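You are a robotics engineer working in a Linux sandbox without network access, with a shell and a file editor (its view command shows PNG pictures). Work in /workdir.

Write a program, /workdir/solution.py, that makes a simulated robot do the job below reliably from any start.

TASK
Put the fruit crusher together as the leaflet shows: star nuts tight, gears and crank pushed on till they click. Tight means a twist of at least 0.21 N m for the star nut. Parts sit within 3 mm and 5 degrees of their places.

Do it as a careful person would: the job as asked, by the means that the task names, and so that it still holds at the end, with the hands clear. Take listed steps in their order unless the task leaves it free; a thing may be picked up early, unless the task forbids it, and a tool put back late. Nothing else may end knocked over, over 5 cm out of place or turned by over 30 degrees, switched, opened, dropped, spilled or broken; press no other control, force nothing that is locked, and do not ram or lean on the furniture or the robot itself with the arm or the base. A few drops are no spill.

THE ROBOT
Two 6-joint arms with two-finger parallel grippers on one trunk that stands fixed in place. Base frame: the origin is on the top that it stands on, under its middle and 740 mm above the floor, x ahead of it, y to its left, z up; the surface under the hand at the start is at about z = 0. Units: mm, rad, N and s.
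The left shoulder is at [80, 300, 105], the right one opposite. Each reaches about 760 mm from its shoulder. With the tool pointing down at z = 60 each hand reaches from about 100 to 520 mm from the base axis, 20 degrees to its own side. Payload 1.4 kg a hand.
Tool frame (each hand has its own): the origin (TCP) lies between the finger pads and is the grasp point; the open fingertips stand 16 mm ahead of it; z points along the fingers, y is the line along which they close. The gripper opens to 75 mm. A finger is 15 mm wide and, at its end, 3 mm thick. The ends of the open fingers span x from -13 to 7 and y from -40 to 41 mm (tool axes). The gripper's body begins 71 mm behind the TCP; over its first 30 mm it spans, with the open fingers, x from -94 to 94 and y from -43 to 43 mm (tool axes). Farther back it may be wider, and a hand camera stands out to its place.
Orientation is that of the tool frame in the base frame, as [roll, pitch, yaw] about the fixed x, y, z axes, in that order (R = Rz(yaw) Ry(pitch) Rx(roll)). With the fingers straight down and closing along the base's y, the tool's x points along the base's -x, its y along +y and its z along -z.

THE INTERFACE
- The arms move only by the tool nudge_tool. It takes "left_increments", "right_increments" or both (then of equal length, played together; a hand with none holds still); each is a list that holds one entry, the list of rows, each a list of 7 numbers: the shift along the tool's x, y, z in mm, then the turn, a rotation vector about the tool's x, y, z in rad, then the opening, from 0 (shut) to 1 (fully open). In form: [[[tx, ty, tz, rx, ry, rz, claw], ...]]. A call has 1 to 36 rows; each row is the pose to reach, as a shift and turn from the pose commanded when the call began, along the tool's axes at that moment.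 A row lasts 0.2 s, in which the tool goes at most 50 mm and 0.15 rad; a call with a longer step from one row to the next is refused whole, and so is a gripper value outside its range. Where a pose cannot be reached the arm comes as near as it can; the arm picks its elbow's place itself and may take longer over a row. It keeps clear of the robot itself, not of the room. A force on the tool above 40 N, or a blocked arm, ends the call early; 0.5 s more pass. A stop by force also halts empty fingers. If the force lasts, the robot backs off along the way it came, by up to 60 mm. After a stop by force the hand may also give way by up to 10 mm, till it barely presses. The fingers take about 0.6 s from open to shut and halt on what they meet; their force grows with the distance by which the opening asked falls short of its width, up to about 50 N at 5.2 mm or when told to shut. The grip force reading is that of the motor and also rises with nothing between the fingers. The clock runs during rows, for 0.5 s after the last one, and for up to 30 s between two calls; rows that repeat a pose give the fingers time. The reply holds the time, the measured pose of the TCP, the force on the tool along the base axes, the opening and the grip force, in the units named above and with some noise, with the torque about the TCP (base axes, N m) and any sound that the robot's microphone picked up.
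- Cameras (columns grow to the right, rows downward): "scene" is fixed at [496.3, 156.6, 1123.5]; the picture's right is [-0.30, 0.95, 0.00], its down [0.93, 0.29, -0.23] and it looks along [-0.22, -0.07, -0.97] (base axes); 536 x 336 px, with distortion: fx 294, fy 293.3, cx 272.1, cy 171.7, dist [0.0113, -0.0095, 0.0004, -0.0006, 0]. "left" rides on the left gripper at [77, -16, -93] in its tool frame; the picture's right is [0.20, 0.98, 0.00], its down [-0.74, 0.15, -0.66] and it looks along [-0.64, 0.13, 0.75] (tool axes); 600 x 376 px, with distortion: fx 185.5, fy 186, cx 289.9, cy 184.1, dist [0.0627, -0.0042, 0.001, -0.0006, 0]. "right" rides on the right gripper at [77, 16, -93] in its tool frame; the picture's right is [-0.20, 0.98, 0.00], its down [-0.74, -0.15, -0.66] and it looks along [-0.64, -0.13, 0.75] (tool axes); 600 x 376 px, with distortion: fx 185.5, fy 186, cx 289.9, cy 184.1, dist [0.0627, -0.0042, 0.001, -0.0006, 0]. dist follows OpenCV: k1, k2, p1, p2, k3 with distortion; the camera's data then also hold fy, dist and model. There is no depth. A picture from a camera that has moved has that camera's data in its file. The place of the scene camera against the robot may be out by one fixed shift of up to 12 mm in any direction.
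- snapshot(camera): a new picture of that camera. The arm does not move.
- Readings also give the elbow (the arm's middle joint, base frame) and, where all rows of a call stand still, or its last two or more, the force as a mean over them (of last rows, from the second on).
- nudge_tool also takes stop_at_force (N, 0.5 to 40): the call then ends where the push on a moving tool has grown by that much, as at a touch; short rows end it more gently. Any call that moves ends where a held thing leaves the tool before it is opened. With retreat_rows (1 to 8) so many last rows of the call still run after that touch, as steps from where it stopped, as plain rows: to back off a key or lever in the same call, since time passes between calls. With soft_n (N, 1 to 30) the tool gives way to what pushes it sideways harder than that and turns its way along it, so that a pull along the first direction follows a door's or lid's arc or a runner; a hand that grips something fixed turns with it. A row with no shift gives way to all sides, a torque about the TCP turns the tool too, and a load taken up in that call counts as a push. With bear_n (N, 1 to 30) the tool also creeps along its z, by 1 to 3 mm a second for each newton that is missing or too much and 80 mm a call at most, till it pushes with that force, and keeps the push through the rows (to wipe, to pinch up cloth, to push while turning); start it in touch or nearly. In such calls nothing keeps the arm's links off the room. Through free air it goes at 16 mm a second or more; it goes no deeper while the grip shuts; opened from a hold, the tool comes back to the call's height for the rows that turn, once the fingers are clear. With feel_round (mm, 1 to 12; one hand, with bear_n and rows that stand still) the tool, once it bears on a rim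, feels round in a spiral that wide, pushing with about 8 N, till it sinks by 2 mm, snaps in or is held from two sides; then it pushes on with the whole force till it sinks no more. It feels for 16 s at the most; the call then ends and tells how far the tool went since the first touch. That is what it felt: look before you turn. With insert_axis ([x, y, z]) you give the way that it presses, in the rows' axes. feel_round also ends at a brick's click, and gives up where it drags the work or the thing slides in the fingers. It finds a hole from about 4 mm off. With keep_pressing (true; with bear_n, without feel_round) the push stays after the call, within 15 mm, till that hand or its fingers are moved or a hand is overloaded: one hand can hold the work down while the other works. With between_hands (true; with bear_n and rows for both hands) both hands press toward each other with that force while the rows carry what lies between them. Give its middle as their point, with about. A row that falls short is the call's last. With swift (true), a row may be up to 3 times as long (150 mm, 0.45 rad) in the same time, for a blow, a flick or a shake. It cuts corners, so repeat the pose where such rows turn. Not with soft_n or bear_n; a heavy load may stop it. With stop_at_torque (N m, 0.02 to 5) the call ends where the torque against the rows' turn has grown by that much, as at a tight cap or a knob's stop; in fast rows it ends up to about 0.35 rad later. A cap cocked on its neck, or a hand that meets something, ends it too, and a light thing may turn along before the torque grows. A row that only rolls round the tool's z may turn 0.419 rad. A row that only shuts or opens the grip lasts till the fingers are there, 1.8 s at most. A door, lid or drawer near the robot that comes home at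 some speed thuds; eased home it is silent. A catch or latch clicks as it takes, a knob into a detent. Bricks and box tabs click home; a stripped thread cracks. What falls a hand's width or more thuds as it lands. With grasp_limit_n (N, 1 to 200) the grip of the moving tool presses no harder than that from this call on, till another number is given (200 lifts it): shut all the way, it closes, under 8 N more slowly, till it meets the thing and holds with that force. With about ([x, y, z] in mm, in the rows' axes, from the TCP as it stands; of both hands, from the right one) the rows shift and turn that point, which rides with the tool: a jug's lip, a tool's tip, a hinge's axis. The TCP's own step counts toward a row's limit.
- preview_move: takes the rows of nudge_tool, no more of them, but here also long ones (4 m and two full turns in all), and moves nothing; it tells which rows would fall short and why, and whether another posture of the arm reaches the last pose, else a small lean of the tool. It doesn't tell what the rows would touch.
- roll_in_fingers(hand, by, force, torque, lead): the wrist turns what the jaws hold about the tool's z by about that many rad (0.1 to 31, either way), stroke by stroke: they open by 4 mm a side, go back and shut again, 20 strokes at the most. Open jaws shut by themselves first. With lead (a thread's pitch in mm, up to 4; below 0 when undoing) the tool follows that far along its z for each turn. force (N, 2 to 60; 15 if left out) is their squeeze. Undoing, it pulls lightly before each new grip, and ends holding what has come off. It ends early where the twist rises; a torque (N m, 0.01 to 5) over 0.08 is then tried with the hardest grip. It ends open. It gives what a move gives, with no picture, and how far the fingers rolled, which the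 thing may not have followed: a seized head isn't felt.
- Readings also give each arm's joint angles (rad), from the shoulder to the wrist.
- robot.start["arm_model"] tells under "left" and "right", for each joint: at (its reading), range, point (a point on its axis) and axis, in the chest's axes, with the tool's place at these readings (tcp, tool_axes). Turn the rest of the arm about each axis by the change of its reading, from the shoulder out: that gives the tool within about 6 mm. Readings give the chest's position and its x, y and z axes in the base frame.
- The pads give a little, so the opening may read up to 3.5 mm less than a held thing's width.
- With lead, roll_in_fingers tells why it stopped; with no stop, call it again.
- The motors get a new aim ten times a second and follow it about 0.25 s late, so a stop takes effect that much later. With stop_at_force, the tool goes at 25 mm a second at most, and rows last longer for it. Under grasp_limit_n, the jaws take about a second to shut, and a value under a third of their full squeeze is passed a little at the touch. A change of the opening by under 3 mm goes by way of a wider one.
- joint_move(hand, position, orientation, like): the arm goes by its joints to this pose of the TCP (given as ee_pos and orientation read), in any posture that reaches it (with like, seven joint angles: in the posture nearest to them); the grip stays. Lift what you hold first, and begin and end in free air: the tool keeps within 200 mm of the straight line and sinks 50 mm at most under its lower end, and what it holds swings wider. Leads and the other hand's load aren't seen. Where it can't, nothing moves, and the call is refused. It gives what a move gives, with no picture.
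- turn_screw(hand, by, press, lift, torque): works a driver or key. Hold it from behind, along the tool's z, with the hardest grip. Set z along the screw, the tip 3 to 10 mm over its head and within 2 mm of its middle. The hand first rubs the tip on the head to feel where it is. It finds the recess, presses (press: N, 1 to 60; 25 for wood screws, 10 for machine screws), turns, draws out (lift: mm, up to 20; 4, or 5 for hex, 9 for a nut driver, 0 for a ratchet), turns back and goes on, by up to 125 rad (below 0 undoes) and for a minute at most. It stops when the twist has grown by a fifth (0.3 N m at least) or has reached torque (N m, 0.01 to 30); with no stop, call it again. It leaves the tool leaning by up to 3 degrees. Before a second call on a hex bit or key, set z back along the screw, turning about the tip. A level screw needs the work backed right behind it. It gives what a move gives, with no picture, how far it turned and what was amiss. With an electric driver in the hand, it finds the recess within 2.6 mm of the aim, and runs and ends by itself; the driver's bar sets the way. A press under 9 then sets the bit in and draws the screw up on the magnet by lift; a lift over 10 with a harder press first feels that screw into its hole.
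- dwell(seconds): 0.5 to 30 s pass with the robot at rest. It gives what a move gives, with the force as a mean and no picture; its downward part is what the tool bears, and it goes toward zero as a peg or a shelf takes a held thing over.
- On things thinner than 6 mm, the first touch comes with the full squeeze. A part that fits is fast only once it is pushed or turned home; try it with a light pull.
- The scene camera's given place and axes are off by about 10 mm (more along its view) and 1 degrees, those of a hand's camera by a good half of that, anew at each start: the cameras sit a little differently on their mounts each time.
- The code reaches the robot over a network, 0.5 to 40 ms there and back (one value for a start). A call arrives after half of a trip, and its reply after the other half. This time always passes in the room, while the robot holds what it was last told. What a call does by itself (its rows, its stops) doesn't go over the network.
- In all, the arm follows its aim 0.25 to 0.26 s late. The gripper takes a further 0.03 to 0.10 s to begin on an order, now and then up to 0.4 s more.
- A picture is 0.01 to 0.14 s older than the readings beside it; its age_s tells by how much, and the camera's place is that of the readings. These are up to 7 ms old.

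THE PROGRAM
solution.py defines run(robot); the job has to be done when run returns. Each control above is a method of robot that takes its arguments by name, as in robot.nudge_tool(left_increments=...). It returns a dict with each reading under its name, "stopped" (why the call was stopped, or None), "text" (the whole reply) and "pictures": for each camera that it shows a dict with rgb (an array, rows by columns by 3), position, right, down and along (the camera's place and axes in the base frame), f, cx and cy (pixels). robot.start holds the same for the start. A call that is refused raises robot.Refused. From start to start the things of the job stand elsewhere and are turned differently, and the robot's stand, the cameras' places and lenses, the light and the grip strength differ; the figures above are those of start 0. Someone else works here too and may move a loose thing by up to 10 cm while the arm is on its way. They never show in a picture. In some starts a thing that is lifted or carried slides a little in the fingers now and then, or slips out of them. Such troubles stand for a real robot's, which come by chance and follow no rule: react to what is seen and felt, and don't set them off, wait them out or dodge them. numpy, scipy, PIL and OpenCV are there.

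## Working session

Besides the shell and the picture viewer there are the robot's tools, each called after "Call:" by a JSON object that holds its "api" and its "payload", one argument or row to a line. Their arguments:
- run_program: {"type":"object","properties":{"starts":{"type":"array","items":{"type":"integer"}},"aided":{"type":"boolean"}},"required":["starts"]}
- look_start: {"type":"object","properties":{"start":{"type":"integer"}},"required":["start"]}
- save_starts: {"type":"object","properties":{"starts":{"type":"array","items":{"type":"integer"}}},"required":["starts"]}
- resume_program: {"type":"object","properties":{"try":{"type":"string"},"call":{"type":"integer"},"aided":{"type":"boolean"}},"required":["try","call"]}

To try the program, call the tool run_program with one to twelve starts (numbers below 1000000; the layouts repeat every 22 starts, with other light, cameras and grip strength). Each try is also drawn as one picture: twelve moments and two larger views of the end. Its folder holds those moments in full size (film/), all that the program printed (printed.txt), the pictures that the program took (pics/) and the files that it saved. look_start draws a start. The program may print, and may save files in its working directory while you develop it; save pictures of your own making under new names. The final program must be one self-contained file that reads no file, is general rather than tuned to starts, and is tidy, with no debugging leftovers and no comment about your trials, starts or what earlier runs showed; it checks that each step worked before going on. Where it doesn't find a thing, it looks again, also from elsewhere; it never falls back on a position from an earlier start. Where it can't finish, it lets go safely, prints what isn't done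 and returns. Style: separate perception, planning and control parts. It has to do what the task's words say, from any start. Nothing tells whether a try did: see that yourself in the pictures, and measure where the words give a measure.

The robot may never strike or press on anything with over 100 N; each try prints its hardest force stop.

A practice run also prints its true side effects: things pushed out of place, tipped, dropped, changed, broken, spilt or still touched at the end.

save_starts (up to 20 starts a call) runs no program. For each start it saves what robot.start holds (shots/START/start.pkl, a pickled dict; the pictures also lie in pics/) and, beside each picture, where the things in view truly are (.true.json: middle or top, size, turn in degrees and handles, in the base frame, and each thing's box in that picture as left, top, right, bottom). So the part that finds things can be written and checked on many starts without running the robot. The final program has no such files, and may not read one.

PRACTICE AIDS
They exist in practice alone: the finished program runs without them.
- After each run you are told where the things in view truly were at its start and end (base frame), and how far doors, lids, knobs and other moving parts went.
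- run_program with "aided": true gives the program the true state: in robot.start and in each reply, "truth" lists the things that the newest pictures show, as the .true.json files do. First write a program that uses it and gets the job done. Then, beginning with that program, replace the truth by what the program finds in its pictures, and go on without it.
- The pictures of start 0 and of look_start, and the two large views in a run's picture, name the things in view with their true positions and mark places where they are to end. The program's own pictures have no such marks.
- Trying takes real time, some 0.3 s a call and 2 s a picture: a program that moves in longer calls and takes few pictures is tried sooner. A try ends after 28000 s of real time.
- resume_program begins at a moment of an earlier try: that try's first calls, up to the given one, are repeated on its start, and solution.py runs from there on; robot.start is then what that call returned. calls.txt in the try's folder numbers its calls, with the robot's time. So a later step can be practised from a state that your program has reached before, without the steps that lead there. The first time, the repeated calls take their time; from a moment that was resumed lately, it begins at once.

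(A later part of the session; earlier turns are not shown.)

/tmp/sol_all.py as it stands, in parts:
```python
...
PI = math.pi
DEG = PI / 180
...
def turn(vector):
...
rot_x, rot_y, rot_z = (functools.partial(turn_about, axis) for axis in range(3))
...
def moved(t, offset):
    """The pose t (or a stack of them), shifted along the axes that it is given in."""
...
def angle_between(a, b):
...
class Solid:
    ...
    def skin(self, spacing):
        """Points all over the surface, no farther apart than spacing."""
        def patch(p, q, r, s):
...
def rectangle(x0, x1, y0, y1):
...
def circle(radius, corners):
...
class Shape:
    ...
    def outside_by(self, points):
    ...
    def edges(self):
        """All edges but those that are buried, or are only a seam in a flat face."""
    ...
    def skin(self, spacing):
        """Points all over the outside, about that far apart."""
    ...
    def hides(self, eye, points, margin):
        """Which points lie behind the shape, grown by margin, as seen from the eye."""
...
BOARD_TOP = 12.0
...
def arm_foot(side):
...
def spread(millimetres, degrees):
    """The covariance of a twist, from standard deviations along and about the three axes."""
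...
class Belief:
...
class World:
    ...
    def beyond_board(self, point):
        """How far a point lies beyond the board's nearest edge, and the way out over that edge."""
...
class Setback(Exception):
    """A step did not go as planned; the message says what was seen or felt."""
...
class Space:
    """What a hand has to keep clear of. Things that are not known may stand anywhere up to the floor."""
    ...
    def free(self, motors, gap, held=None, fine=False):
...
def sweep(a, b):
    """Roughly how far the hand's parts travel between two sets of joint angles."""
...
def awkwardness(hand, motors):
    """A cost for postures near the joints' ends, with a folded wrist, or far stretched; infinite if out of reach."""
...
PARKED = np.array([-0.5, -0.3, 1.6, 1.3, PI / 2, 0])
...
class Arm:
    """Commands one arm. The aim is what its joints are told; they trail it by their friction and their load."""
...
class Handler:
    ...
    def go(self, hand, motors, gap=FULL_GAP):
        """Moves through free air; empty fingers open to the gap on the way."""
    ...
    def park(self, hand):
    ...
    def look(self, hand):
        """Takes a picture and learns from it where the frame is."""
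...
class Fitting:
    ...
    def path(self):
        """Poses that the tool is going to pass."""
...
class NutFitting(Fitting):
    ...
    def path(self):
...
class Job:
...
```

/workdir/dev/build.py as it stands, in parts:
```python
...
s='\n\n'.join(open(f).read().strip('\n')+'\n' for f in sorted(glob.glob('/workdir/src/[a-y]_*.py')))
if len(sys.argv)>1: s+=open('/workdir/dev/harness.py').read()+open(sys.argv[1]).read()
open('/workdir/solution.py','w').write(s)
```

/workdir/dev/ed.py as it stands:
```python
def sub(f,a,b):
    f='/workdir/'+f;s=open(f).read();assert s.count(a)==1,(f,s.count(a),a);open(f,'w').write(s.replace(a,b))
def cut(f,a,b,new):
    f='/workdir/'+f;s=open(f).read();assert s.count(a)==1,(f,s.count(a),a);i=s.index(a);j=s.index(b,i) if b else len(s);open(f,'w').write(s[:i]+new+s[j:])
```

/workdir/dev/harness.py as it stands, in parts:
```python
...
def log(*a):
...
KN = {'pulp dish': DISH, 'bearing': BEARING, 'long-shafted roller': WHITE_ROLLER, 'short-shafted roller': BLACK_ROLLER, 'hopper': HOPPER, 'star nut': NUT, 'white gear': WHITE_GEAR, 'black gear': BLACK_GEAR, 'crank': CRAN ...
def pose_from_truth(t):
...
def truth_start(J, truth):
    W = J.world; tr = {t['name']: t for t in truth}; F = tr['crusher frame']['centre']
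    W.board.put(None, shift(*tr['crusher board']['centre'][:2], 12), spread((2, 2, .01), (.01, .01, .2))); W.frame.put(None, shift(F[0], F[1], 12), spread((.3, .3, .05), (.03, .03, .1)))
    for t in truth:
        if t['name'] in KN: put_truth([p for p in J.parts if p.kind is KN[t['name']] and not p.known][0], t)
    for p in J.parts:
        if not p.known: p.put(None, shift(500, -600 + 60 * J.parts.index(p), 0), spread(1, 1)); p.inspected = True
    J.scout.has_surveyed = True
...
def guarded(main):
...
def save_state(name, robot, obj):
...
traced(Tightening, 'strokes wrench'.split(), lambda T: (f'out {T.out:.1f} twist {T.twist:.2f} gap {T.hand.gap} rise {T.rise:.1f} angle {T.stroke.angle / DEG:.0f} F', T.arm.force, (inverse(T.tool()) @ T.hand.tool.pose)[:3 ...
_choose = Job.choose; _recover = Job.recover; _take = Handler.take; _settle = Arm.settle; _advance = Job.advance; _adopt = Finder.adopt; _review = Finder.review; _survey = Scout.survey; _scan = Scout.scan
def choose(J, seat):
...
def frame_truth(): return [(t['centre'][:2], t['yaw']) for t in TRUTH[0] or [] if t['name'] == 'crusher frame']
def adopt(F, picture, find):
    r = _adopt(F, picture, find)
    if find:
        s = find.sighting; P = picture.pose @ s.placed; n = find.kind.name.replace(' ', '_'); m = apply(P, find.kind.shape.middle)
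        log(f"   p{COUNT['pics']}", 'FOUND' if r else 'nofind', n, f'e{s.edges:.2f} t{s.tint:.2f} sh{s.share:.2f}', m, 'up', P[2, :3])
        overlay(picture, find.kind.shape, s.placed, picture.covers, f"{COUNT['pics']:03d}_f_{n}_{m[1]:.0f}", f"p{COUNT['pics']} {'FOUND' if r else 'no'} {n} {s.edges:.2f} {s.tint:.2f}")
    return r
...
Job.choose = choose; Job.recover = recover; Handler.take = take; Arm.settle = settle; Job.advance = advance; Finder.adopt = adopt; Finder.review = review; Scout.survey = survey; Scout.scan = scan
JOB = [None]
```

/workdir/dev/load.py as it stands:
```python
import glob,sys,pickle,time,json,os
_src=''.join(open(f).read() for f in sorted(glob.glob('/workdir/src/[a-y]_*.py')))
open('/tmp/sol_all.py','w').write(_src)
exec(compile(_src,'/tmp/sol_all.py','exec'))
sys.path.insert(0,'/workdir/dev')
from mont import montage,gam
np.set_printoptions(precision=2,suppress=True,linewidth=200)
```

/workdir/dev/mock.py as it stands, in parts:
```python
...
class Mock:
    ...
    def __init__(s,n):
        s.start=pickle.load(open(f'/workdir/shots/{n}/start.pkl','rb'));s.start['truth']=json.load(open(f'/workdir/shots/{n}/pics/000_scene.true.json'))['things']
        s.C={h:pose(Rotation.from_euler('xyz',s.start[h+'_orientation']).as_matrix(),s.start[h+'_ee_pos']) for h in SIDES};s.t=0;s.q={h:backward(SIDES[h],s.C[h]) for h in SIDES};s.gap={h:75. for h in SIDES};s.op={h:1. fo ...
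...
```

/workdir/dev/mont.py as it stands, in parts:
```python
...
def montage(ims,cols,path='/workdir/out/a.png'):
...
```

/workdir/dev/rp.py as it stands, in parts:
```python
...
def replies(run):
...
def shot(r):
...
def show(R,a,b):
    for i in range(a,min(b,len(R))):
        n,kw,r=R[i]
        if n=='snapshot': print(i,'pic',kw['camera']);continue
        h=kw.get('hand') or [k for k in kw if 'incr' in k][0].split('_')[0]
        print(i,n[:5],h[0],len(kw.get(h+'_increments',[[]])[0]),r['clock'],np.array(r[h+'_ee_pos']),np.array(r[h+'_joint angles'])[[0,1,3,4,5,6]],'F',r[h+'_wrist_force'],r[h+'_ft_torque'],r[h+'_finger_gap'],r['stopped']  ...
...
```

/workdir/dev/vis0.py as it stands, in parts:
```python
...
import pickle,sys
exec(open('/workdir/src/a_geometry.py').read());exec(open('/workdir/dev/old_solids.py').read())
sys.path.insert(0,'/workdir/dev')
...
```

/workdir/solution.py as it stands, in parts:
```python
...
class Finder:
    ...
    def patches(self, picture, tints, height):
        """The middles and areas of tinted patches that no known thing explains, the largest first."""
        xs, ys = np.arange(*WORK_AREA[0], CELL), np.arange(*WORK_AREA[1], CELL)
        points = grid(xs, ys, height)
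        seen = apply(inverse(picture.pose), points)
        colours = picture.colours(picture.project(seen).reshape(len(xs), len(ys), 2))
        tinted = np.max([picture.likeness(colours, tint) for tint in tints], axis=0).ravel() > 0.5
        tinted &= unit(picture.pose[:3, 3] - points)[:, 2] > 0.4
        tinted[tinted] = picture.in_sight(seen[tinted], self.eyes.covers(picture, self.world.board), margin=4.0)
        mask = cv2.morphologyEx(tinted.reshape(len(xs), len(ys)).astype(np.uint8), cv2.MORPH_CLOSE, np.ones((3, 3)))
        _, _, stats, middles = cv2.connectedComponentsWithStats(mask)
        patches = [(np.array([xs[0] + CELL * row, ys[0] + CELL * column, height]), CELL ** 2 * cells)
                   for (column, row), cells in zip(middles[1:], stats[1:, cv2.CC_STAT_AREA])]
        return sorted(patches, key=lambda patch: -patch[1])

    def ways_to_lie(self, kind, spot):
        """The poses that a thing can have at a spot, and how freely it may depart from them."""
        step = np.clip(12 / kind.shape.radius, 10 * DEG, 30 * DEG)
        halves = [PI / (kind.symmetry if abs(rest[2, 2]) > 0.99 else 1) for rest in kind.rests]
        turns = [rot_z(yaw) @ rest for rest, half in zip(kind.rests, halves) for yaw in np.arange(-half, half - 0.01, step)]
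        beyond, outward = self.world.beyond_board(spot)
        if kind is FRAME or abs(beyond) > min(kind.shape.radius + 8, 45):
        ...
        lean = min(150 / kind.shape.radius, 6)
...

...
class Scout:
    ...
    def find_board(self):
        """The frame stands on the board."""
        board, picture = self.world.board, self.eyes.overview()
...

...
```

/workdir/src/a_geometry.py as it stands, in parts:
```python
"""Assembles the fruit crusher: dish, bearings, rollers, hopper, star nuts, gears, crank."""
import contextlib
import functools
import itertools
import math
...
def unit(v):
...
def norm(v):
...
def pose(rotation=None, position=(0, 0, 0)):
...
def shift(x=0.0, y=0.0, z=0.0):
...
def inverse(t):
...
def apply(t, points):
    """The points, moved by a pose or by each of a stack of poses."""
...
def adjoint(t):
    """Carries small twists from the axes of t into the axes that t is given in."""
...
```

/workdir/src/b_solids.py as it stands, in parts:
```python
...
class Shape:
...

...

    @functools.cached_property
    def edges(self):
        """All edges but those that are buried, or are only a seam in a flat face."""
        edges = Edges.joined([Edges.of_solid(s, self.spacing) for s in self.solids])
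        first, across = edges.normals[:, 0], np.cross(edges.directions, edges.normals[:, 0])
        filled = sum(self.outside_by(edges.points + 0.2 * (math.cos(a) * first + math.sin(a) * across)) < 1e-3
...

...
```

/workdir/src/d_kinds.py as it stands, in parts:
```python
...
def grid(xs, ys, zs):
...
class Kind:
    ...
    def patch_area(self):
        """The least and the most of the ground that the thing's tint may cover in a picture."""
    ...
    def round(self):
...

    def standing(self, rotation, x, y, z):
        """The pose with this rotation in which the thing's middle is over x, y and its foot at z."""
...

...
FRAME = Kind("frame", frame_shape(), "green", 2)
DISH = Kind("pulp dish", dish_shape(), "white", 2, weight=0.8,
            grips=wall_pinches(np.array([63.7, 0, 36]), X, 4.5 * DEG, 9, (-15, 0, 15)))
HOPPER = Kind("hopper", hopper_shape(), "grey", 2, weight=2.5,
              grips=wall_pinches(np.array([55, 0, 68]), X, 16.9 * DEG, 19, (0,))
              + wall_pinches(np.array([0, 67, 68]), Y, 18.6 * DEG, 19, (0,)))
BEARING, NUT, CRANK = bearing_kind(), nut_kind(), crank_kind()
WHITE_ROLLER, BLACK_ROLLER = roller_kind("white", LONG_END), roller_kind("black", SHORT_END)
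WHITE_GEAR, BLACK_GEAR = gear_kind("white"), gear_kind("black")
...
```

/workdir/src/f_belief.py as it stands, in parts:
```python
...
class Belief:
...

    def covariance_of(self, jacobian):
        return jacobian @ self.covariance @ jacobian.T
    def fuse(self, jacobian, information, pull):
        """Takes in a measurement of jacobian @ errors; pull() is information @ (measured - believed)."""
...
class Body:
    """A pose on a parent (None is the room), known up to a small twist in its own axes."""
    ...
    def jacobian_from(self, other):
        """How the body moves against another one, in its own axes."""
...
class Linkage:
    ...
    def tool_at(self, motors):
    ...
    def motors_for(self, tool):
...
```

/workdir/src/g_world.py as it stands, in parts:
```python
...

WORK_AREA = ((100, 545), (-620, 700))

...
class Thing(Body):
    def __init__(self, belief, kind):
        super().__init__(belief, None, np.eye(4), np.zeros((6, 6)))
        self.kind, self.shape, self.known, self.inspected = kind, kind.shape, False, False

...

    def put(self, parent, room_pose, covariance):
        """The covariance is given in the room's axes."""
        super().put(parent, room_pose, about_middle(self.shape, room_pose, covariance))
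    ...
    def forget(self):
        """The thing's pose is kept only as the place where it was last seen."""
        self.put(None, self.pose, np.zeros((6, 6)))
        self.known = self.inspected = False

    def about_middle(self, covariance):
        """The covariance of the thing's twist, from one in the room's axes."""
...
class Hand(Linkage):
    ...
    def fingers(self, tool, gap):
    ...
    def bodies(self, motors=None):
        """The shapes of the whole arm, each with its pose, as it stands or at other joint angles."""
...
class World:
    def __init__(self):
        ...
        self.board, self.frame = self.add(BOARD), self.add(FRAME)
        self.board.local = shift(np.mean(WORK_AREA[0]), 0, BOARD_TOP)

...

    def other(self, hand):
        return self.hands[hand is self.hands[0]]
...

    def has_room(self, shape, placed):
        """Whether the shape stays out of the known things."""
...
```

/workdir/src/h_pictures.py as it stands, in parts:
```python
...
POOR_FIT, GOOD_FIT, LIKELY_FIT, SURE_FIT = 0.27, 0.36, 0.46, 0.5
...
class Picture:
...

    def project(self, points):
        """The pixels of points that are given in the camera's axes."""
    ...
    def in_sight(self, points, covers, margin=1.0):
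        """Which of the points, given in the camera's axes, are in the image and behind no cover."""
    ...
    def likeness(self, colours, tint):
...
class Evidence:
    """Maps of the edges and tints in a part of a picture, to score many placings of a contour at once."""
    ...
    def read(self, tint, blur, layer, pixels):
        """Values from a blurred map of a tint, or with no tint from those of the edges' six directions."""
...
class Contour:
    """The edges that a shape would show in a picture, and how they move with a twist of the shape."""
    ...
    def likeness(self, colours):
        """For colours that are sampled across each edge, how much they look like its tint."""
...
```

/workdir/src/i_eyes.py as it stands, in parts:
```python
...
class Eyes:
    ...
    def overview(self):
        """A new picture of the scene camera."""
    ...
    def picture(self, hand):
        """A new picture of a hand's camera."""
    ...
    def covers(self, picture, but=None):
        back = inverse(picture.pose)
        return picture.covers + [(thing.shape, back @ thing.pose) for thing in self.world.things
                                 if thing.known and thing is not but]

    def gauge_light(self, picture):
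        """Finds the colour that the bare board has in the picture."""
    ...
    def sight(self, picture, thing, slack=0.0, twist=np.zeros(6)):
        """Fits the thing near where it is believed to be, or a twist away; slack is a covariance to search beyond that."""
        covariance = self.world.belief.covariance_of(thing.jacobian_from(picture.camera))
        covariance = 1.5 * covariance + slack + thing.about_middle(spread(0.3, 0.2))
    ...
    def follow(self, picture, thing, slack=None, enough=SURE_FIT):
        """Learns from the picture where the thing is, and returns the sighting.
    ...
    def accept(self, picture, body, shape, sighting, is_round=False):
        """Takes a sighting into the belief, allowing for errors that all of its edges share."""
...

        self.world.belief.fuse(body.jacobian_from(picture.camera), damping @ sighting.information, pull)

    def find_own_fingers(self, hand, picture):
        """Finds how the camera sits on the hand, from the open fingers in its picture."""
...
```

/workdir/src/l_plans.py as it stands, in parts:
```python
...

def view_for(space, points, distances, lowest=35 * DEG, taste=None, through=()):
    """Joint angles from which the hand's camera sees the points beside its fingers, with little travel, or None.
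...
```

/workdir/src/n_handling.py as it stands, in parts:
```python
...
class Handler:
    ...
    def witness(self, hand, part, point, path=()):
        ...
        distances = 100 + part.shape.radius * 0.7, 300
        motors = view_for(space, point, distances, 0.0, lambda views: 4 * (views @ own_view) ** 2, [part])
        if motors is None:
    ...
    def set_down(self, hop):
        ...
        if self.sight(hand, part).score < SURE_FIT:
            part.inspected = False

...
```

View /workdir/start0/pics/000_scene.png

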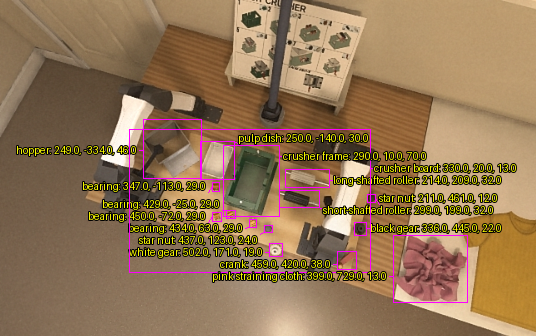

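```bash
cd /workdir/dev; cat > s1.py <<'E'
import json,cv2,numpy as np
im=np.full((1400,2*760,3),255,np.uint8)
col={'bearing':(0,160,220),'star nut':(0,0,0),'white gear':(200,120,120),'black gear':(255,0,0),'crank':(0,0,255),'pulp dish':(200,200,0),'hopper':(128,128,128)}
im=np.full((700,1500,3),255,np.uint8)
for n in range(20):
    T=json.load(open(f'/workdir/shots/{n}/pics/000_scene.true.json'))['things']
    for c in ('left','right'):
        for t in json.load(open(f'/workdir/shots/{n}/pics/000_{c}.true.json'))['things']:
            if not any(np.allclose(t['centre'],u['centre']) for u in T): T.append(t)
    F=[t for t in T if t['name']=='crusher frame'][0]['centre']
    print(n,F[1],len(T),[(t['name'][:3],t['centre'][0],t['centre'][1]-F[1],t['yaw']) for t in T if t['name'] in('pulp dish','hopper')])
    for t in T:
        if t['name'] in col or 'roller' in t['name']:
            x,y=t['centre'][0],t['centre'][1]-F[1]
            cv2.circle(im,(int(750+y),int(x)),7,col.get(t['name'],(0,200,0)),2)
cv2.rectangle(im,(750+10-430,165),(750+10+430,495),(0,0,0),1);cv2.rectangle(im,(750-75,290-108),(750+75,290+108),(0,128,0),1)
cv2.imwrite('/workdir/out/a.png',im)
E
python s1.py
```

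```text
0 10.0 16 [('pul', 250.0, -150.0, 90.0), ('hop', 249.0, -344.0, -36.0)]
1 -40.0 16 [('pul', 197.0, -160.0, -99.0), ('hop', 283.0, -370.0, -110.0)]
2 110.0 15 [('pul', 250.0, -150.0, 90.0), ('hop', 264.0, -385.0, -121.0)]
3 60.0 15 [('pul', 250.0, -150.0, 90.0), ('hop', 304.0, -358.0, 174.0)]
4 -40.0 16 [('pul', 250.0, -150.0, 90.0), ('hop', 347.0, -396.0, -154.0)]
5 10.0 16 [('pul', 250.0, -150.0, 90.0), ('hop', 301.0, -394.0, -11.0)]
6 110.0 14 [('pul', 250.0, -150.0, 90.0), ('hop', 309.0, -326.0, 2.0)]
7 10.0 16 [('pul', 190.0, -202.0, 90.0), ('hop', 292.0, -393.0, -155.0)]
8 10.0 16 [('pul', 250.0, -150.0, 90.0), ('hop', 265.0, -331.0, 76.0)]
9 60.0 15 [('pul', 250.0, -150.0, 90.0), ('hop', 409.0, -403.0, 53.0)]
10 -40.0 16 [('pul', 199.0, -166.0, -86.0), ('hop', 280.0, -300.0, 90.0)]
11 110.0 15 [('pul', 250.0, -150.0, 90.0), ('hop', 294.0, -366.0, -179.0)]
12 10.0 16 [('pul', 250.0, -150.0, 90.0), ('hop', 258.0, -334.0, 103.0)]
13 110.0 15 [('pul', 250.0, -150.0, 90.0), ('hop', 280.0, -300.0, 90.0)]
14 110.0 15 [('pul', 250.0, -150.0, 90.0), ('hop', 348.0, -391.0, -172.0)]
15 10.0 16 [('pul', 317.0, -154.0, -79.0), ('hop', 296.0, -362.0, 22.0)]
16 -40.0 16 [('pul', 290.0, -180.0, 150.0), ('hop', 328.0, -395.0, -82.0)]
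17 10.0 15 [('pul', 329.0, -143.0, 85.0), ('hop', 271.0, -360.0, 132.0)]
18 110.0 15 [('pul', 250.0, -150.0, 90.0), ('hop', 262.0, -348.0, -45.0)]
19 10.0 16 [('pul', 193.0, -151.0, 77.0), ('hop', 247.0, -393.0, 6.0)]
```

View /workdir/out/a.png

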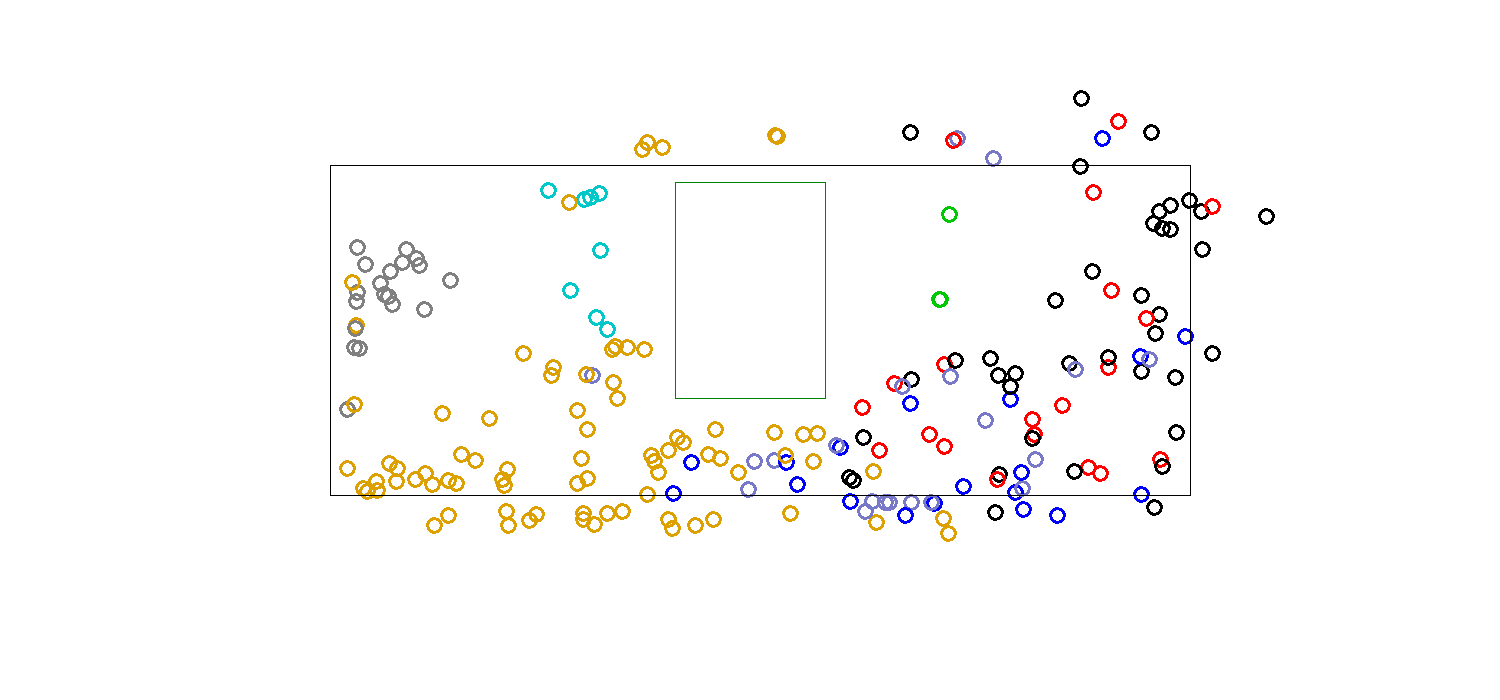

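```bash
cd /workdir/dev; export OMP_NUM_THREADS=1 OPENBLAS_NUM_THREADS=1; cat > s2.py <<'E'
from rp import *
ims=[]
for run,idx in (('018_start12',(8,9)),('018_start0',(9,12))):
    R=[r for r in replies(run)[1:] if r[0]=='snapshot']
    for i in idx:
        k,p=shot(R[i][2]);im=gam(p['rgb'][:,:,::-1].copy())
        for x in np.arange(-1.5,1.6,.5):
            for y in np.arange(-1,1.1,.25):
                r2=x*x+y*y;g=1+.0627*r2-.0042*r2*r2
                cv2.circle(im,(int(p['cx']+p['f']*x*g),int(p['cy']+p['f']*y*g)),2,(0,0,255) if x==0 or y==0 else (255,255,0),-1)
        cv2.putText(im,k,(5,20),0,.6,(0,255,255));ims.append(im)
montage(ims,2)
E
python s2.py && grep -h "frame e" ../runs/018_start12/log.txt | head -30
```

```text
   7.5    p1 FOUND frame e0.79 t0.83 sh1.00 [312.   -4.1  70.3] up [ 0. -0.  1.]
  16.0    p4l frame e0.59 t0.68 sh0.44 len2278 d [-5.2 27.1 -3.4] [-0.2  3.4 -0.7]  
  19.3    p5l frame e0.77 t0.70 sh0.65 len2183 d [ 2.7 -3.3 -0.5] [-1.  -1.   0.7]  
  30.6    p6l frame e0.71 t0.92 sh0.70 len3225 d [ 1.1 -0.9 -1.2] [-0.1 -0.1  0.1]  
  42.8    p8r frame e0.77 t0.72 sh0.57 len1935 d [-8.3  4.8 -5.5] [ 0.8 -2.5  2.2]  
  46.4    p9r frame e0.77 t0.58 sh0.67 len2786 d [0.9 0.4 1.9] [ 0.2 -0.2  0. ]  
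  54.2    p10r frame e0.65 t0.83 sh0.76 len3227 d [ 1.1 -1.3  1. ] [-0.1 -0.  -0.1]  
  60.5    p11r frame e0.42 t0.42 sh0.05 len302 d [-1.2 -0.8 -1. ] [-0.1  0.3  0. ]  
  80.0    p13l frame e0.70 t0.78 sh0.57 len2604 d [-0.1 -0.8  0.4] [ 0.1 -0.1  0.2]  
  88.0    p14l frame e0.70 t0.74 sh0.73 len2949 d [ 0.4 -0.3  0.4] [ 0.2  0.1 -0.1]  
  96.0    p15r frame e0.78 t0.64 sh0.67 len1954 d [-0.1  0.5  0.9] [0.3 0.  0.1]  
 105.8    p16l frame e0.68 t0.41 sh0.13 len611 d [ 0.4  0.3 -1.1] [0.  0.1 0.2]  
 114.9    p17r frame e0.74 t0.81 sh0.29 len1483 d [-1.  -0.8  0.5] [ 0.1  0.2 -0.1]  
 123.0    p18r frame e0.68 t0.75 sh0.78 len2880 d [-0.4 -0.1  0.1] [ 0.   0.3 -0.1]  
 135.7    p20l frame e0.70 t0.68 sh0.66 len2848 d [-0.7 -0.2  0.8] [ 0.1  0.5 -0.1]  
 150.1    p22l frame e0.79 t0.72 sh0.59 len2192 d [ 0.3 -0.9 -0.4] [ 0.2  0.1 -0.2]  
 153.5    p23l frame e0.79 t0.71 sh0.71 len3002 d [-0.2 -0.1 -0.1] [0.  0.1 0. ]  
 157.2    p24l frame e0.78 t0.64 sh0.34 len1793 d [ 0.4  0.3 -1.1] [-0.2 -0.6 -0.3]  
 164.1    p25r frame e0.70 t0.59 sh0.40 len2227 d [-1.8 -0.   1.5] [ 0.2 -0.2 -0. ]  
 172.0    p26l frame e0.87 t0.86 sh0.03 len93 d [-0.2  0.  -0.2] [-0.  0. -0.]  
 179.1    p27r frame e0.77 t0.79 sh0.06 len166 d [-1.8  0.1 -0.2] [-0.   0.1  0.1]  
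 185.3    p28l frame e0.75 t0.68 sh0.80 len2824 d [-0.3  0.1 -0.5] [ 0.1 -0.  -0.1]  
 187.9    p29l frame e0.75 t0.84 sh0.39 len1821 d [ 0.2 -0.8  0.2] [0.2 0.2 0.1]  
 194.6    p30r frame e0.69 t0.56 sh0.45 len2451 d [-0.5  0.1  1.3] [ 0.2 -0.2  0.3]  
 205.3    p32l frame e0.74 t0.78 sh0.66 len2709 d [-1.5 -0.9 -0.8] [ 0.1  0.2 -0. ]  
 213.9    p33r frame e0.74 t0.46 sh0.13 len655 d [-0.4 -0.4  0.5] [-0.3 -0.1  0.2]  
 216.7    p34r frame e0.71 t0.68 sh0.44 len2092 d [0.7 0.6 0. ] [ 0.   0.2 -0.1]  
 223.1    p35r frame e0.82 t0.98 sh0.04 len145 d [-1.2 -0.1  0.6] [ 0.1  0.  -0.1]  
 286.4    p55r frame e0.68 t0.77 sh0.19 len1073 d [-1.2 -0.8  0.6] [-0.1  0.6  0.3]  
 293.1    p56l frame e0.79 t0.89 sh0.29 len1054 d [ 0.6 -0.7 -0.1] [-0.1  0.  -0.1]  
```

View /workdir/out/a.png

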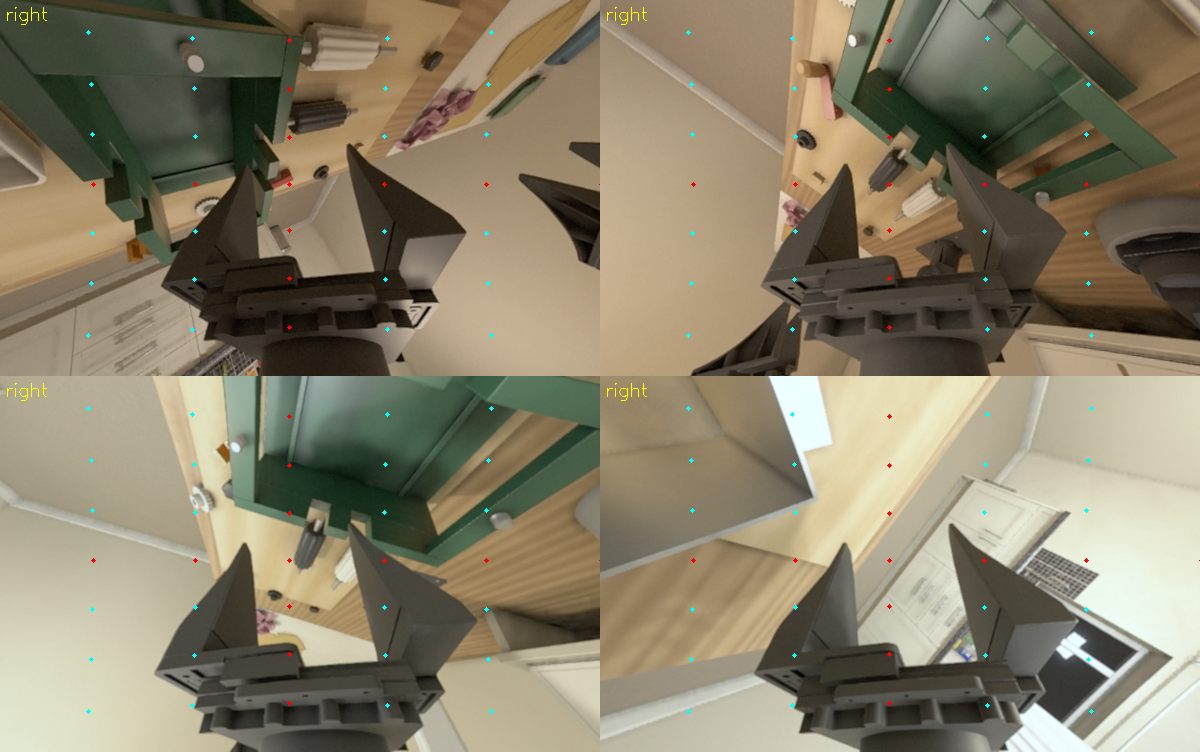

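```bash
cd /workdir; cp -r src /workdir/out/src_018; cd dev; cat > /tmp/e.py <<'E'
import sys; sys.path.insert(0,'/workdir/dev')
from ed import *
sub('src/a_geometry.py','import contextlib\n','import contextlib\nimport copy\n')
sub('src/f_belief.py','''    def covariance_of(self''','''    def keep_first(self, count):
        """Forgets the unknowns that were added after so many."""
        self.unknowns, self.covariance = self.unknowns[:count], self.covariance[:6 * count, :6 * count].copy()

    def covariance_of(self''')
sub('src/f_belief.py','''    def put(self, parent, room_pose, covariance):
        """Forgets the earlier pose."""''','''    def frozen(self):
        """A body that stays where this one is now, and shares its present error."""
        jacobian = adjoint(inverse(self.pose)) @ self.jacobian()
        shared = jacobian @ self.belief.covariance
        twin = Body(self.belief, None, self.pose, shared @ jacobian.T)
        self.belief.covariance[twin.index, :-6], self.belief.covariance[:-6, twin.index] = shared, shared.T
        return twin

    def put(self, parent, room_pose, covariance):
        """Forgets the earlier pose."""''')
sub('src/g_world.py','((100, 545), (-620, 700))','((80, 560), (-620, 700))')
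sub('src/g_world.py','self.kind, self.shape, self.known, self.inspected = kind, kind.shape, False, False','self.kind, self.shape, self.known = kind, kind.shape, False')
sub('src/g_world.py','self.known = self.inspected = False','self.known = False')
sub('src/g_world.py','shift(np.mean(WORK_AREA[0]), 0, BOARD_TOP)','shift(330, 0, BOARD_TOP)')
cut('src/g_world.py','    def has_room(self',None,'''    def has_room(self, thing):
        """Whether a thing stays out of the known ones."""
        return not any(thing.overlaps(other) for other in self.things if other.known and other is not self.board)
''')
sub('src/g_world.py','''    def about_middle(self, covariance):''','''    def overlaps(self, other):
        if norm(self.middle - other.middle) > self.shape.radius + other.shape.radius:
            return False
        small, large = sorted((self, other), key=lambda thing: thing.shape.radius)
        points = apply(inverse(large.pose) @ small.pose, small.shape.skin(small.shape.radius / 8))
        return large.shape.outside_by(points).min() < -2.5 or norm(self.middle - other.middle) < small.shape.radius / 2

    def about_middle(self, covariance):''')
sub('src/i_eyes.py','covariance = self.world.belief.covariance_of(thing.jacobian_from(picture.camera))','covariance = thing.belief.covariance_of(thing.jacobian_from(picture.camera))')
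sub('src/i_eyes.py','self.world.belief.fuse(body','body.belief.fuse(body')
sub('src/n_handling.py','            part.inspected = False','            part.forget()')
cut('src/l_plans.py','def view_for(',None,'''def viewpoints(hand, points, distances, count=12000):
    """Joint angles, chosen by chance, at which the hand's camera has one of the points beside its fingers.

    Returns them with the camera's poses and what it costs to go there, the cheapest first.
    """
    rng = np.random.default_rng(2)
    points = points[rng.integers(len(points), size=count)]
    postures = rng.uniform([-0.5, 0, 0, 0.9, 0.4, -2], [0.5, 0, 0, 3.5, 2.75, 2], (count, 6))
    postures[:, 0] -= hand.side * np.arctan2(*(points - arm_foot(hand.side))[:, 1::-1].T)
    cameras = hand.tool_at(postures) @ hand.camera.local
    rays = unit(np.c_[rng.uniform(-0.55, 0.55, count), rng.uniform(-0.6, -0.2, count), np.ones(count)])
    cameras[:, :3, 3] = points - np.einsum("nij,nj->ni", cameras[:, :3, :3], rays) * rng.uniform(*distances, (count, 1))
    motors = hand.motors_for(cameras @ inverse(hand.camera.local))
    costs = np.nan_to_num(awkwardness(hand, motors) + sweep(hand.motors, motors) / 500, nan=np.inf, posinf=np.inf)
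    order = np.argsort(costs)[:np.isfinite(costs).sum()]
    return motors[order], cameras[order], costs[order]


def in_the_open(bodies, point, eyes):
    """Which of the eyes have none of the bodies between themselves and the point."""
    sees = np.ones(len(eyes), bool)
    for shape, placed in bodies:
        back = inverse(placed)
        margin = min(3.0, shape.outside_by(apply(back, point[None]))[0] - 0.5)
        sees[sees] = ~shape.hides(apply(back, point), apply(back, eyes[sees]), margin)
    return sees


def cheapest_free(space, motors, costs):
    """The number of the cheapest posture that is well clear of everything, or None."""
    order = np.argsort(costs)[:min(np.isfinite(costs).sum(), 600)]
    for first in range(0, len(order), 30):
        some = order[first:first + 30]
        some = some[space.free(motors[some], space.hand.gap, space.hand.held) > 22]
        if len(some):
            return some[0]
    return None


def view_for(space, thing, point, distances, taste):
    """Joint angles from which the hand's camera sees a point of a thing, or None.

    taste gives a cost for directions from the point to the camera.
    """
    motors, cameras, costs = viewpoints(space.hand, point[None], distances)
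    rays = cameras[:, :3, 3] - point
    costs += np.linalg.norm(rays, axis=1) / 60 + taste(unit(rays))
    costs[(rays[:, 2] < 0) | ~in_the_open(space.world.bodies(but=thing) + space.other_arm, point, point + rays)] = np.inf
    best = cheapest_free(space, motors, costs)
    return None if best is None else motors[best]


def view_quality(cameras, point, blinds):
    """How well a camera at each of these poses shows a point that lies low, from 0 to 1."""
    rays = cameras[:, :3, 3] - point
    x, y, z = -np.einsum("nji,nj->in", cameras[:, :3, :3], rays)
    x, y, distance = x / np.maximum(z, 1), y / np.maximum(z, 1), np.linalg.norm(rays, axis=1)
    framing = np.min([1.35 - np.abs(x), 0.9 - np.abs(y), np.maximum(-0.12 - y, np.abs(x) - 0.85)], axis=0)
    quality = np.prod(np.clip([framing / 0.2, 4 * rays[:, 2] / distance - 1.9, (420 - distance) / 260], 0, 1), axis=0)
    quality[quality > 0] *= in_the_open(blinds, point, cameras[quality > 0, :3, 3])
    return quality


def most_telling_view(world, points, wishes, earlier):
    """The hand and its joint angles that show most of what the earlier camera poses have not; or None."""
    options = []
    for hand in world.hands:
        motors, cameras, costs = (values[:1500] for values in viewpoints(hand, points, (150, 300)))
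        cameras, gains = np.vstack([cameras, *(camera[None] for camera in earlier)]), 0.0
        for point, wish in zip(points, wishes):
            blinds = [(shape, placed) for shape, placed in world.bodies() if norm(placed[:3, 3] - point) < 2.5 * shape.radius]
            new, old = np.split(view_quality(cameras, point, blinds), [len(motors)])
            new_rays, old_rays = np.split(unit(cameras[:, :3, 3] - point), [len(motors)])
            sameness = 0.6 + 0.4 * np.exp(12 * (new_rays @ old_rays[old > 0].T - 1))
            gains += wish * new * np.prod(1 - np.minimum(1.6 * old[old > 0], 0.95) * sameness, axis=1)
        costs = costs / 6 - np.log(gains + 1e-9)
        best = cheapest_free(Space(world, hand, other_arm=False, floor=world.unseen_height), motors, costs)
        options += [] if best is None else [(costs[best], hand, motors[best])]
    return min(options, key=lambda option: option[0])[1:] if options else None
''')
sub('src/g_world.py','''    def other(self, hand):''','''    def bodies(self, but=None):
        """The shapes of the known things on the board, each with its pose."""
        return [(thing.shape, thing.pose) for thing in self.things if thing.known and thing not in (but, self.board)]

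    def other(self, hand):''')
sub('src/n_handling.py','view_for(space, point, distances, 0.0, lambda views: 4 * (views @ own_view) ** 2, [part])','view_for(space, part, point, distances, lambda views: 4 * (views @ own_view) ** 2)')
sub('src/i_eyes.py','''        return picture.covers + [(thing.shape, back @ thing.pose) for thing in self.world.things
                                 if thing.known and thing is not but]''','''        return picture.covers + [(shape, back @ placed) for shape, placed in self.world.bodies(but)]''')
E
python /tmp/e.py; grep -n "covers(" ../src/*.py
```

```text
../src/i_eyes.py:33:    def covers(self, picture, but=None):
../src/i_eyes.py:42:        points = points[picture.in_sight(points, self.covers(picture, board), margin=6.0)]
../src/i_eyes.py:55:                         self.covers(picture, thing), self.rng)
../src/j_finding.py:33:                                      self.eyes.covers(picture, self.world.board), margin)
../src/j_finding.py:44:        tinted[tinted] = picture.in_sight(seen[tinted], self.eyes.covers(picture, self.world.board), margin=4.0)
../src/j_finding.py:80:        back, covers, shape = inverse(picture.pose), self.eyes.covers(picture, self.world.board), kind.shape
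```

```bash
cd /workdir; df -h /workdir | tail -1; cat > src/j_finding.py <<'E'
# ======================================================================
# Perception III: finding things that may lie anywhere
# ======================================================================

CELL = 3.0
SHADES = "white", "grey", "black"
KIND_GROUPS = {(FRAME,): ("green",), (HOPPER, DISH, WHITE_ROLLER, BLACK_ROLLER): SHADES, (CRANK,): ("red",),
               (BEARING,): ("brass",), (NUT, WHITE_GEAR, BLACK_GEAR): SHADES}
LYING_FLAT = spread((20, 20, 0.4), (0.4, 0.4, 15))


class Guess(Thing):
    """That a thing of some kind lies at some place: a belief of its own, with what each picture says to it."""

    def __init__(self, kind, placed, covariance):
        super().__init__(Belief(), kind)
        self.put(None, placed, covariance)
        self.sightings = {}

    @property
    def support(self):
        return sum(sighting.share * max(sighting.score - LIKELY_FIT, -0.15) for sighting in self.sightings.values())

    @property
    def is_seen_from_two_sides(self):
        rays = np.array([unit(picture.pose[:3, 3] - self.middle) for picture, sighting in self.sightings.items()
                         if sighting.score > LIKELY_FIT and sighting.share > 0.6])
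        return len(rays) > 1 and (rays @ rays.T).min() < math.cos(15 * DEG)

    def is_like(self, other):
        return (self.kind is other.kind and norm(self.middle - other.middle) < 5
                and self.kind.angle_between(self.pose, other.pose) < 16 * DEG)


class Finder:
    """Gathers pictures, guesses from each what lies where, and weighs each guess in all the others."""

    CONVINCING = 0.2

    def __init__(self, eyes):
        self.eyes, self.world = eyes, eyes.world
        self.album, self.guesses, self.studied = [], [], 0

    def __enter__(self):
        self.unknowns = len(self.world.belief.unknowns)
        return self

    def __exit__(self, *_):
        self.world.belief.keep_first(self.unknowns)

    def add(self, picture):
        picture.camera = picture.camera.frozen()
        self.album.append(picture)

    def missing(self, kind):
        return [thing for thing in self.world.things if thing.kind is kind and not thing.known]

    def patches(self, picture, tints, height):
        """The middles and areas of tinted patches that no known thing explains, the largest first."""
        xs, ys = np.arange(*WORK_AREA[0], CELL), np.arange(*WORK_AREA[1], CELL)
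        points = grid(xs, ys, height)
        seen = apply(inverse(picture.pose), points)
        colours = picture.colours(picture.project(seen).reshape(len(xs), len(ys), 2))
        tinted = np.max([picture.likeness(colours, tint) for tint in tints], axis=0).ravel() > 0.5
        tinted &= unit(picture.pose[:3, 3] - points)[:, 2] > 0.4
        tinted[tinted] = picture.in_sight(seen[tinted], self.eyes.covers(picture), margin=4.0)
        mask = cv2.morphologyEx(tinted.reshape(len(xs), len(ys)).astype(np.uint8), cv2.MORPH_CLOSE, np.ones((3, 3)))
        _, _, stats, middles = cv2.connectedComponentsWithStats(mask)
        patches = [(np.array([xs[0] + CELL * row, ys[0] + CELL * column, height]), CELL ** 2 * cells)
                   for (column, row), cells in zip(middles[1:], stats[1:, cv2.CC_STAT_AREA])]
        return sorted(patches, key=lambda patch: -patch[1])[:14]

    def ways_to_lie(self, kind, spot):
        """The poses that a thing can have at a spot, and how freely it may depart from them."""
        step = np.clip(12 / kind.shape.radius, 10 * DEG, 30 * DEG)
        halves = [PI / (kind.symmetry if abs(rest[2, 2]) > 0.99 else 1) for rest in kind.rests]
        turns = [rot_z(yaw) @ rest for rest, half in zip(kind.rests, halves) for yaw in np.arange(-half, half - 0.01, step)]
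        beyond, outward = self.world.beyond_board(spot)
        if kind is FRAME or abs(beyond) > min(kind.shape.radius + 8, 45):
            level = BOARD_TOP if kind is FRAME or beyond < 0 else 0.0
            return [kind.standing(t, *spot[:2], level) for t in turns], spread((3, 3, 0.4), (0.4, 0.4, step / 3 / DEG))
        poses = [kind.standing(t, *spot[:2], BOARD_TOP if beyond < 2 else 0.0) for t in turns]
        for tilt in (10, 20, 30) if kind.round else (20,):
            leaning = turn(np.cross(Z, outward) * tilt * DEG * min(30 / kind.shape.radius, 1))
            poses += [kind.standing(leaning @ t, *spot[:2], 1.0) for t in turns]
        lean = min(150 / kind.shape.radius, 6)
        return poses, spread(4, (lean, lean, step / 3 / DEG))

    def weigh(self, guess, picture):
        """Lets a picture speak for or against a guess, and refine it."""
        view = copy.copy(picture)
        anchor = self.world.frame if self.world.frame.known else picture.camera
        error = self.world.belief.covariance_of(picture.camera.jacobian_from(anchor))
        view.camera = Body(guess.belief, None, picture.pose, error)
        sighting = self.eyes.sight(view, guess)
        if sighting.share > 0.3:
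            guess.sightings[picture] = sighting
            if sighting.seen:
                self.eyes.accept(view, guess, guess.shape, sighting, guess.kind.round)

    def guesses_at(self, picture, kind, spot):
        """The likeliest ways for a thing of this kind to lie near a spot, by one picture."""
        back, shape, reach = inverse(picture.pose), kind.shape, kind.patch_offset
        pixel = norm(apply(back, spot)) / picture.focal[0]
        blur = round(float(np.clip(shape.radius / 35 / pixel, 1.2, 3.5)), 1)
        steps = np.linspace(-reach, reach, 2 * int(reach / (1.5 * blur * pixel) + 1) + 1)
        offsets, rough, guesses = grid(steps, steps, 0), [], []
        poses, covariance = self.ways_to_lie(kind, spot)
        for placed in poses:
            contour = Contour(picture, shape, back @ placed, picture.covers, most=90)
            if len(contour.pixels) > 12 and contour.share > 0.3:
                points = apply(back @ placed, contour.edges.points) + (offsets @ back[:3, :3].T)[:, None]
                scores = picture.evidence.scores(contour, picture.project(points), blur)
                rough.append((scores.max(), moved(placed, offsets[scores.argmax()])))
        for _, placed in sorted(rough, key=lambda pair: -pair[0])[:6]:
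            guess = Guess(kind, placed, covariance + spread(np.array([1, 1, 0]) * (1.5 + shape.radius / 30), 0))
            self.weigh(guess, picture)
            guesses.append(guess)
        return guesses
E
cat > src/p_scout.py <<'E'
# ======================================================================
# Control IV: searching the work area
# ======================================================================

class Scout:
    """Moves the cameras about till things are found."""

    MOST_VIEWS, FIRST_SWEEP = 24, 8

    def __init__(self, handler):
        self.handler, self.world, self.eyes, self.has_surveyed = handler, handler.world, handler.eyes, False

    def look_from(self, hand, motors):
        self.handler.park(self.world.other(hand))
        self.handler.go(hand, motors)
        picture = self.handler.look(hand)
        self.eyes.follow(picture, self.world.board)
        return picture

    def wishes(self, finder, lost):
        """Points to look at, and how much each is wished for."""
        cells = grid(np.arange(*WORK_AREA[0], 40) + 20, np.arange(*WORK_AREA[1], 40) + 20, 22)
        for shape, placed in self.world.bodies():
            cells = cells[in_the_open([(shape, placed)], apply(placed, shape.middle) + 2000 * Z, cells)]
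        wishes = np.array([np.clip((110 - self.world.beyond_board(cell)[0]) / 80, 0.03, 1) for cell in cells])
        for place in lost:
            wishes += 40 * np.exp(-0.5 * (np.linalg.norm((cells - place)[:, :2], axis=1) / 70) ** 2)
        return cells, wishes

    def look_further(self, finder, lost):
        view = most_telling_view(self.world, *self.wishes(finder, lost), [picture.pose for picture in finder.album])
        if not view:
            raise Setback("no place to look from")
        finder.add(self.look_from(*view))

    def find_frame(self):
        """The scene camera shows where the frame stands."""
        for hand in self.world.hands:
            self.handler.park(hand)
        finder, picture = Finder(self.eyes), self.eyes.overview()
        guesses = [guess for spot, area in finder.patches(picture, ["green"], 70.0)[:2] if area > FRAME.patch_area[0]
                   for guess in finder.guesses_at(picture, FRAME, spot)]
        best = max(guesses, key=lambda guess: guess.support)
        self.world.frame.put(None, best.pose, LYING_FLAT)
        self.eyes.accept(picture, self.world.frame, FRAME.shape, best.sightings[picture])

    def find_board(self):
        """The frame stands on the board."""
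        board, picture = self.world.board, self.eyes.overview()
        board.put(None, moved(board.pose, (self.world.frame.middle - board.middle) * Y), spread((8, 8, 0.05), (0.02, 0.02, 1)))
        self.eyes.gauge_light(picture)
        self.eyes.follow(picture, board, board.about_middle(spread((25, 25, 0.01), (0.01, 0.01, 2))), 1.0)

    def calibrate(self, finder, hand):
        """Learns from the frame how an arm and its camera truly stand."""
        frame = self.world.frame
        self.eyes.find_own_fingers(hand, self.eyes.picture(hand))
        for side in ((-0.3, hand.side, 1.2), (-1, 0.2 * hand.side, 1.5), (0.2, 0.5 * hand.side, 1.5)):
            space = Space(self.world, hand, other_arm=False, floor=self.world.unseen_height)
            motors = view_for(space, frame, frame.middle, (200, 260), lambda views: 3 * np.arccos(views @ unit(side)))
            if motors is not None:
                finder.add(self.look_from(hand, motors))
E
cd dev; cat > /tmp/e.py <<'E'
import sys; sys.path.insert(0,'/workdir/dev')
from ed import *
sub('src/h_pictures.py','''    def project(self, points):''','''    @functools.cached_property
    def evidence(self):
        return Evidence(self, np.zeros(2), self.size)

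    def project(self, points):''')
sub('src/d_kinds.py','''    def standing(self''','''    def angle_between(self, a, b):
        """By how much two poses of the thing are turned against each other, but for its symmetry."""
        return math.acos(min((np.trace(a[:3, :3].T @ (b @ self.symmetries)[:, :3, :3], axis1=1, axis2=2).max() - 1) / 2, 1))

    def standing(self''')
sub('src/i_eyes.py','self.covers(picture, board), margin=6.0','self.covers(picture), margin=6.0')
cut('dev/harness.py','def adopt(F, picture, find):','JOB = [None]','''def survey_log(S):
    W = S.world; tr = S.handler.robot.start.get('truth') or []; F = [t['centre'] for t in tr if t['name'] == 'crusher frame']; d = (np.array(F[0]) - W.frame.middle) * [1, 1, 0] if F else np.zeros(3)
    for th in W.things:
        c = [t for t in tr if KN.get(t['name']) is th.kind or t['name'] == 'crusher ' + th.kind.name]; o = ''
        if c:
            t = min(c, key=lambda t: norm(t['centre'] - th.middle)); o = th.middle + d - t['centre']
            if t['name'] in KN: o = o, round(th.kind.angle_between(pose_from_truth(t), th.pose) / DEG), t['tilt']
        log('SURVEY', th.kind.name, th.known, th.middle, th.pose[2, :3], o)
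Job.choose = choose; Job.recover = recover; Handler.take = take; Arm.settle = settle; Job.advance = advance
''')
sub('dev/harness.py','; _adopt = Finder.adopt; _review = Finder.review; _survey = Scout.survey; _scan = Scout.scan','')
E
python /tmp/e.py
cat > xsweep.py <<'E'
def main(robot):
    J = JOB[0] = Job(robot); S = J.scout; S.find_frame(); S.find_board(); F = Finder(S.eyes); add = F.add
    def add2(p): p.number = COUNT['pics']; p.truth = TRUTH[0]; add(p); log('view', p.pose[:3, 3], p.pose[:3, 2], f'cpu{time.process_time():.0f}')
    F.add = add2
    for hand in J.world.hands: S.calibrate(F, hand)
    for _ in range(12): S.look_further(F, [])
    del F.add
    for p in F.album: p.image = None
    save_state('a', robot, (J, F))
run = guarded(main)
E
cat > s3.py <<'E'
# offline: sweep planning on a truth world
from load import *
exec(open('/workdir/dev/harness.py').read())
n=int(sys.argv[1]);st=pickle.load(open(f'/workdir/shots/{n}/start.pkl','rb'));T=json.load(open(f'/workdir/shots/{n}/pics/000_scene.true.json'))['things']
class Rb: start=st
J=Job(Rb);W=J.world;tr={t['name']:t for t in T};F=tr['crusher frame']['centre']
W.board.put(None,shift(*tr['crusher board']['centre'][:2],12),spread(1,1));W.frame.put(None,shift(F[0],F[1],12),spread(1,1))
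for h in W.hands: h.read(PARKED,np.zeros(6))
cams=[];P,w=J.scout.wishes(None,[]);ims=[]
for k in range(12):
    t=time.time();h,m=most_telling_view(W,P,w,cams);h.read(m,np.zeros(6));W.other(h).read(PARKED,np.zeros(6));cams.append(h.camera.pose)
    q=np.array([view_quality(np.array(cams),p,W.bodies()) for p in P])
    print(h.name,cams[-1][:3,3],cams[-1][:3,2],m,f'{time.time()-t:.1f}s',((q>.2).sum(1)>0)[w>.3].mean().round(2),((q>.2).sum(1)>1)[w>.3].mean().round(2))
    im=np.zeros((300,700,3),np.uint8)
    for p,v,a in zip(P,q[:,-1],q.max(1)): cv2.circle(im,(int(p[1]/2+330),int(p[0]/2)),8,(60,int(255*v),int(255*a)),-1)
    ims.append(cv2.resize(im,None,fx=.6,fy=.6))
montage(ims,3)
E
export OMP_NUM_THREADS=1 OPENBLAS_NUM_THREADS=1; python s3.py 13
```

```text
/dev/vda        252G  3.5G   78G   5% /
left [138.1 389.1 233.4] [ 0.8  0.3 -0.5] [-0.7 -0.3  1.9  1.3  1.4 -0.4] 0.5s 0.12 0.0
right [ 335.8 -156.3  241.1] [ 0.4 -0.2 -0.9] [0.1 0.3 1.5 1.3 1.2 0.8] 0.5s 0.23 0.0
left [332.6 213.5 244.1] [ 0.1  0.6 -0.8] [-0.2  0.   1.7  1.3  1.5  1.2] 0.5s 0.34 0.01
right [ 333.5 -317.6  231.9] [ 0.   0.5 -0.9] [ 0.5 -0.1  2.   1.1  1.8 -1.6] 0.6s 0.43 0.02
right [ 241.2 -166.7  191.7] [-0.1  0.9 -0.5] [ 0.9  0.   1.8  1.2  1.3 -0.8] 0.5s 0.5 0.03
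left [313.6 548.5 253.3] [ 0.5 -0.5 -0.7] [-0.4 -0.   1.7  1.1  1.5 -1.8] 0.6s 0.58 0.06
right [ 324.3 -252.2  284.8] [ 0.1 -0.2 -1. ] [-0.4  0.   1.8  1.3  1.   1.1] 0.5s 0.66 0.13
left [244.1 330.  243.8] [ 0.   0.7 -0.8] [-0.7 -0.2  1.9  1.3  1.5  0.8] 0.5s 0.7 0.17
right [373.4 -73.8 224.6] [-0.1  0.8 -0.6] [ 0.9  0.4  1.2  1.2  1.5 -1.2] 0.6s 0.76 0.2
left [326.6 412.6 205.1] [ 0.4  0.8 -0.4] [-0.6  0.1  1.6  0.9  1.7  0.5] 0.6s 0.8 0.26
left [293.9 399.3 250.8] [ 0.1  0.1 -1. ] [-0.9  0.3  1.7  1.4  1.   0.7] 0.6s 0.83 0.33
right [  70.1 -227.3  231.1] [ 0.5  0.6 -0.6] [ 0.9 -0.5  2.   1.3  1.4  0.1] 0.6s 0.85 0.39
```

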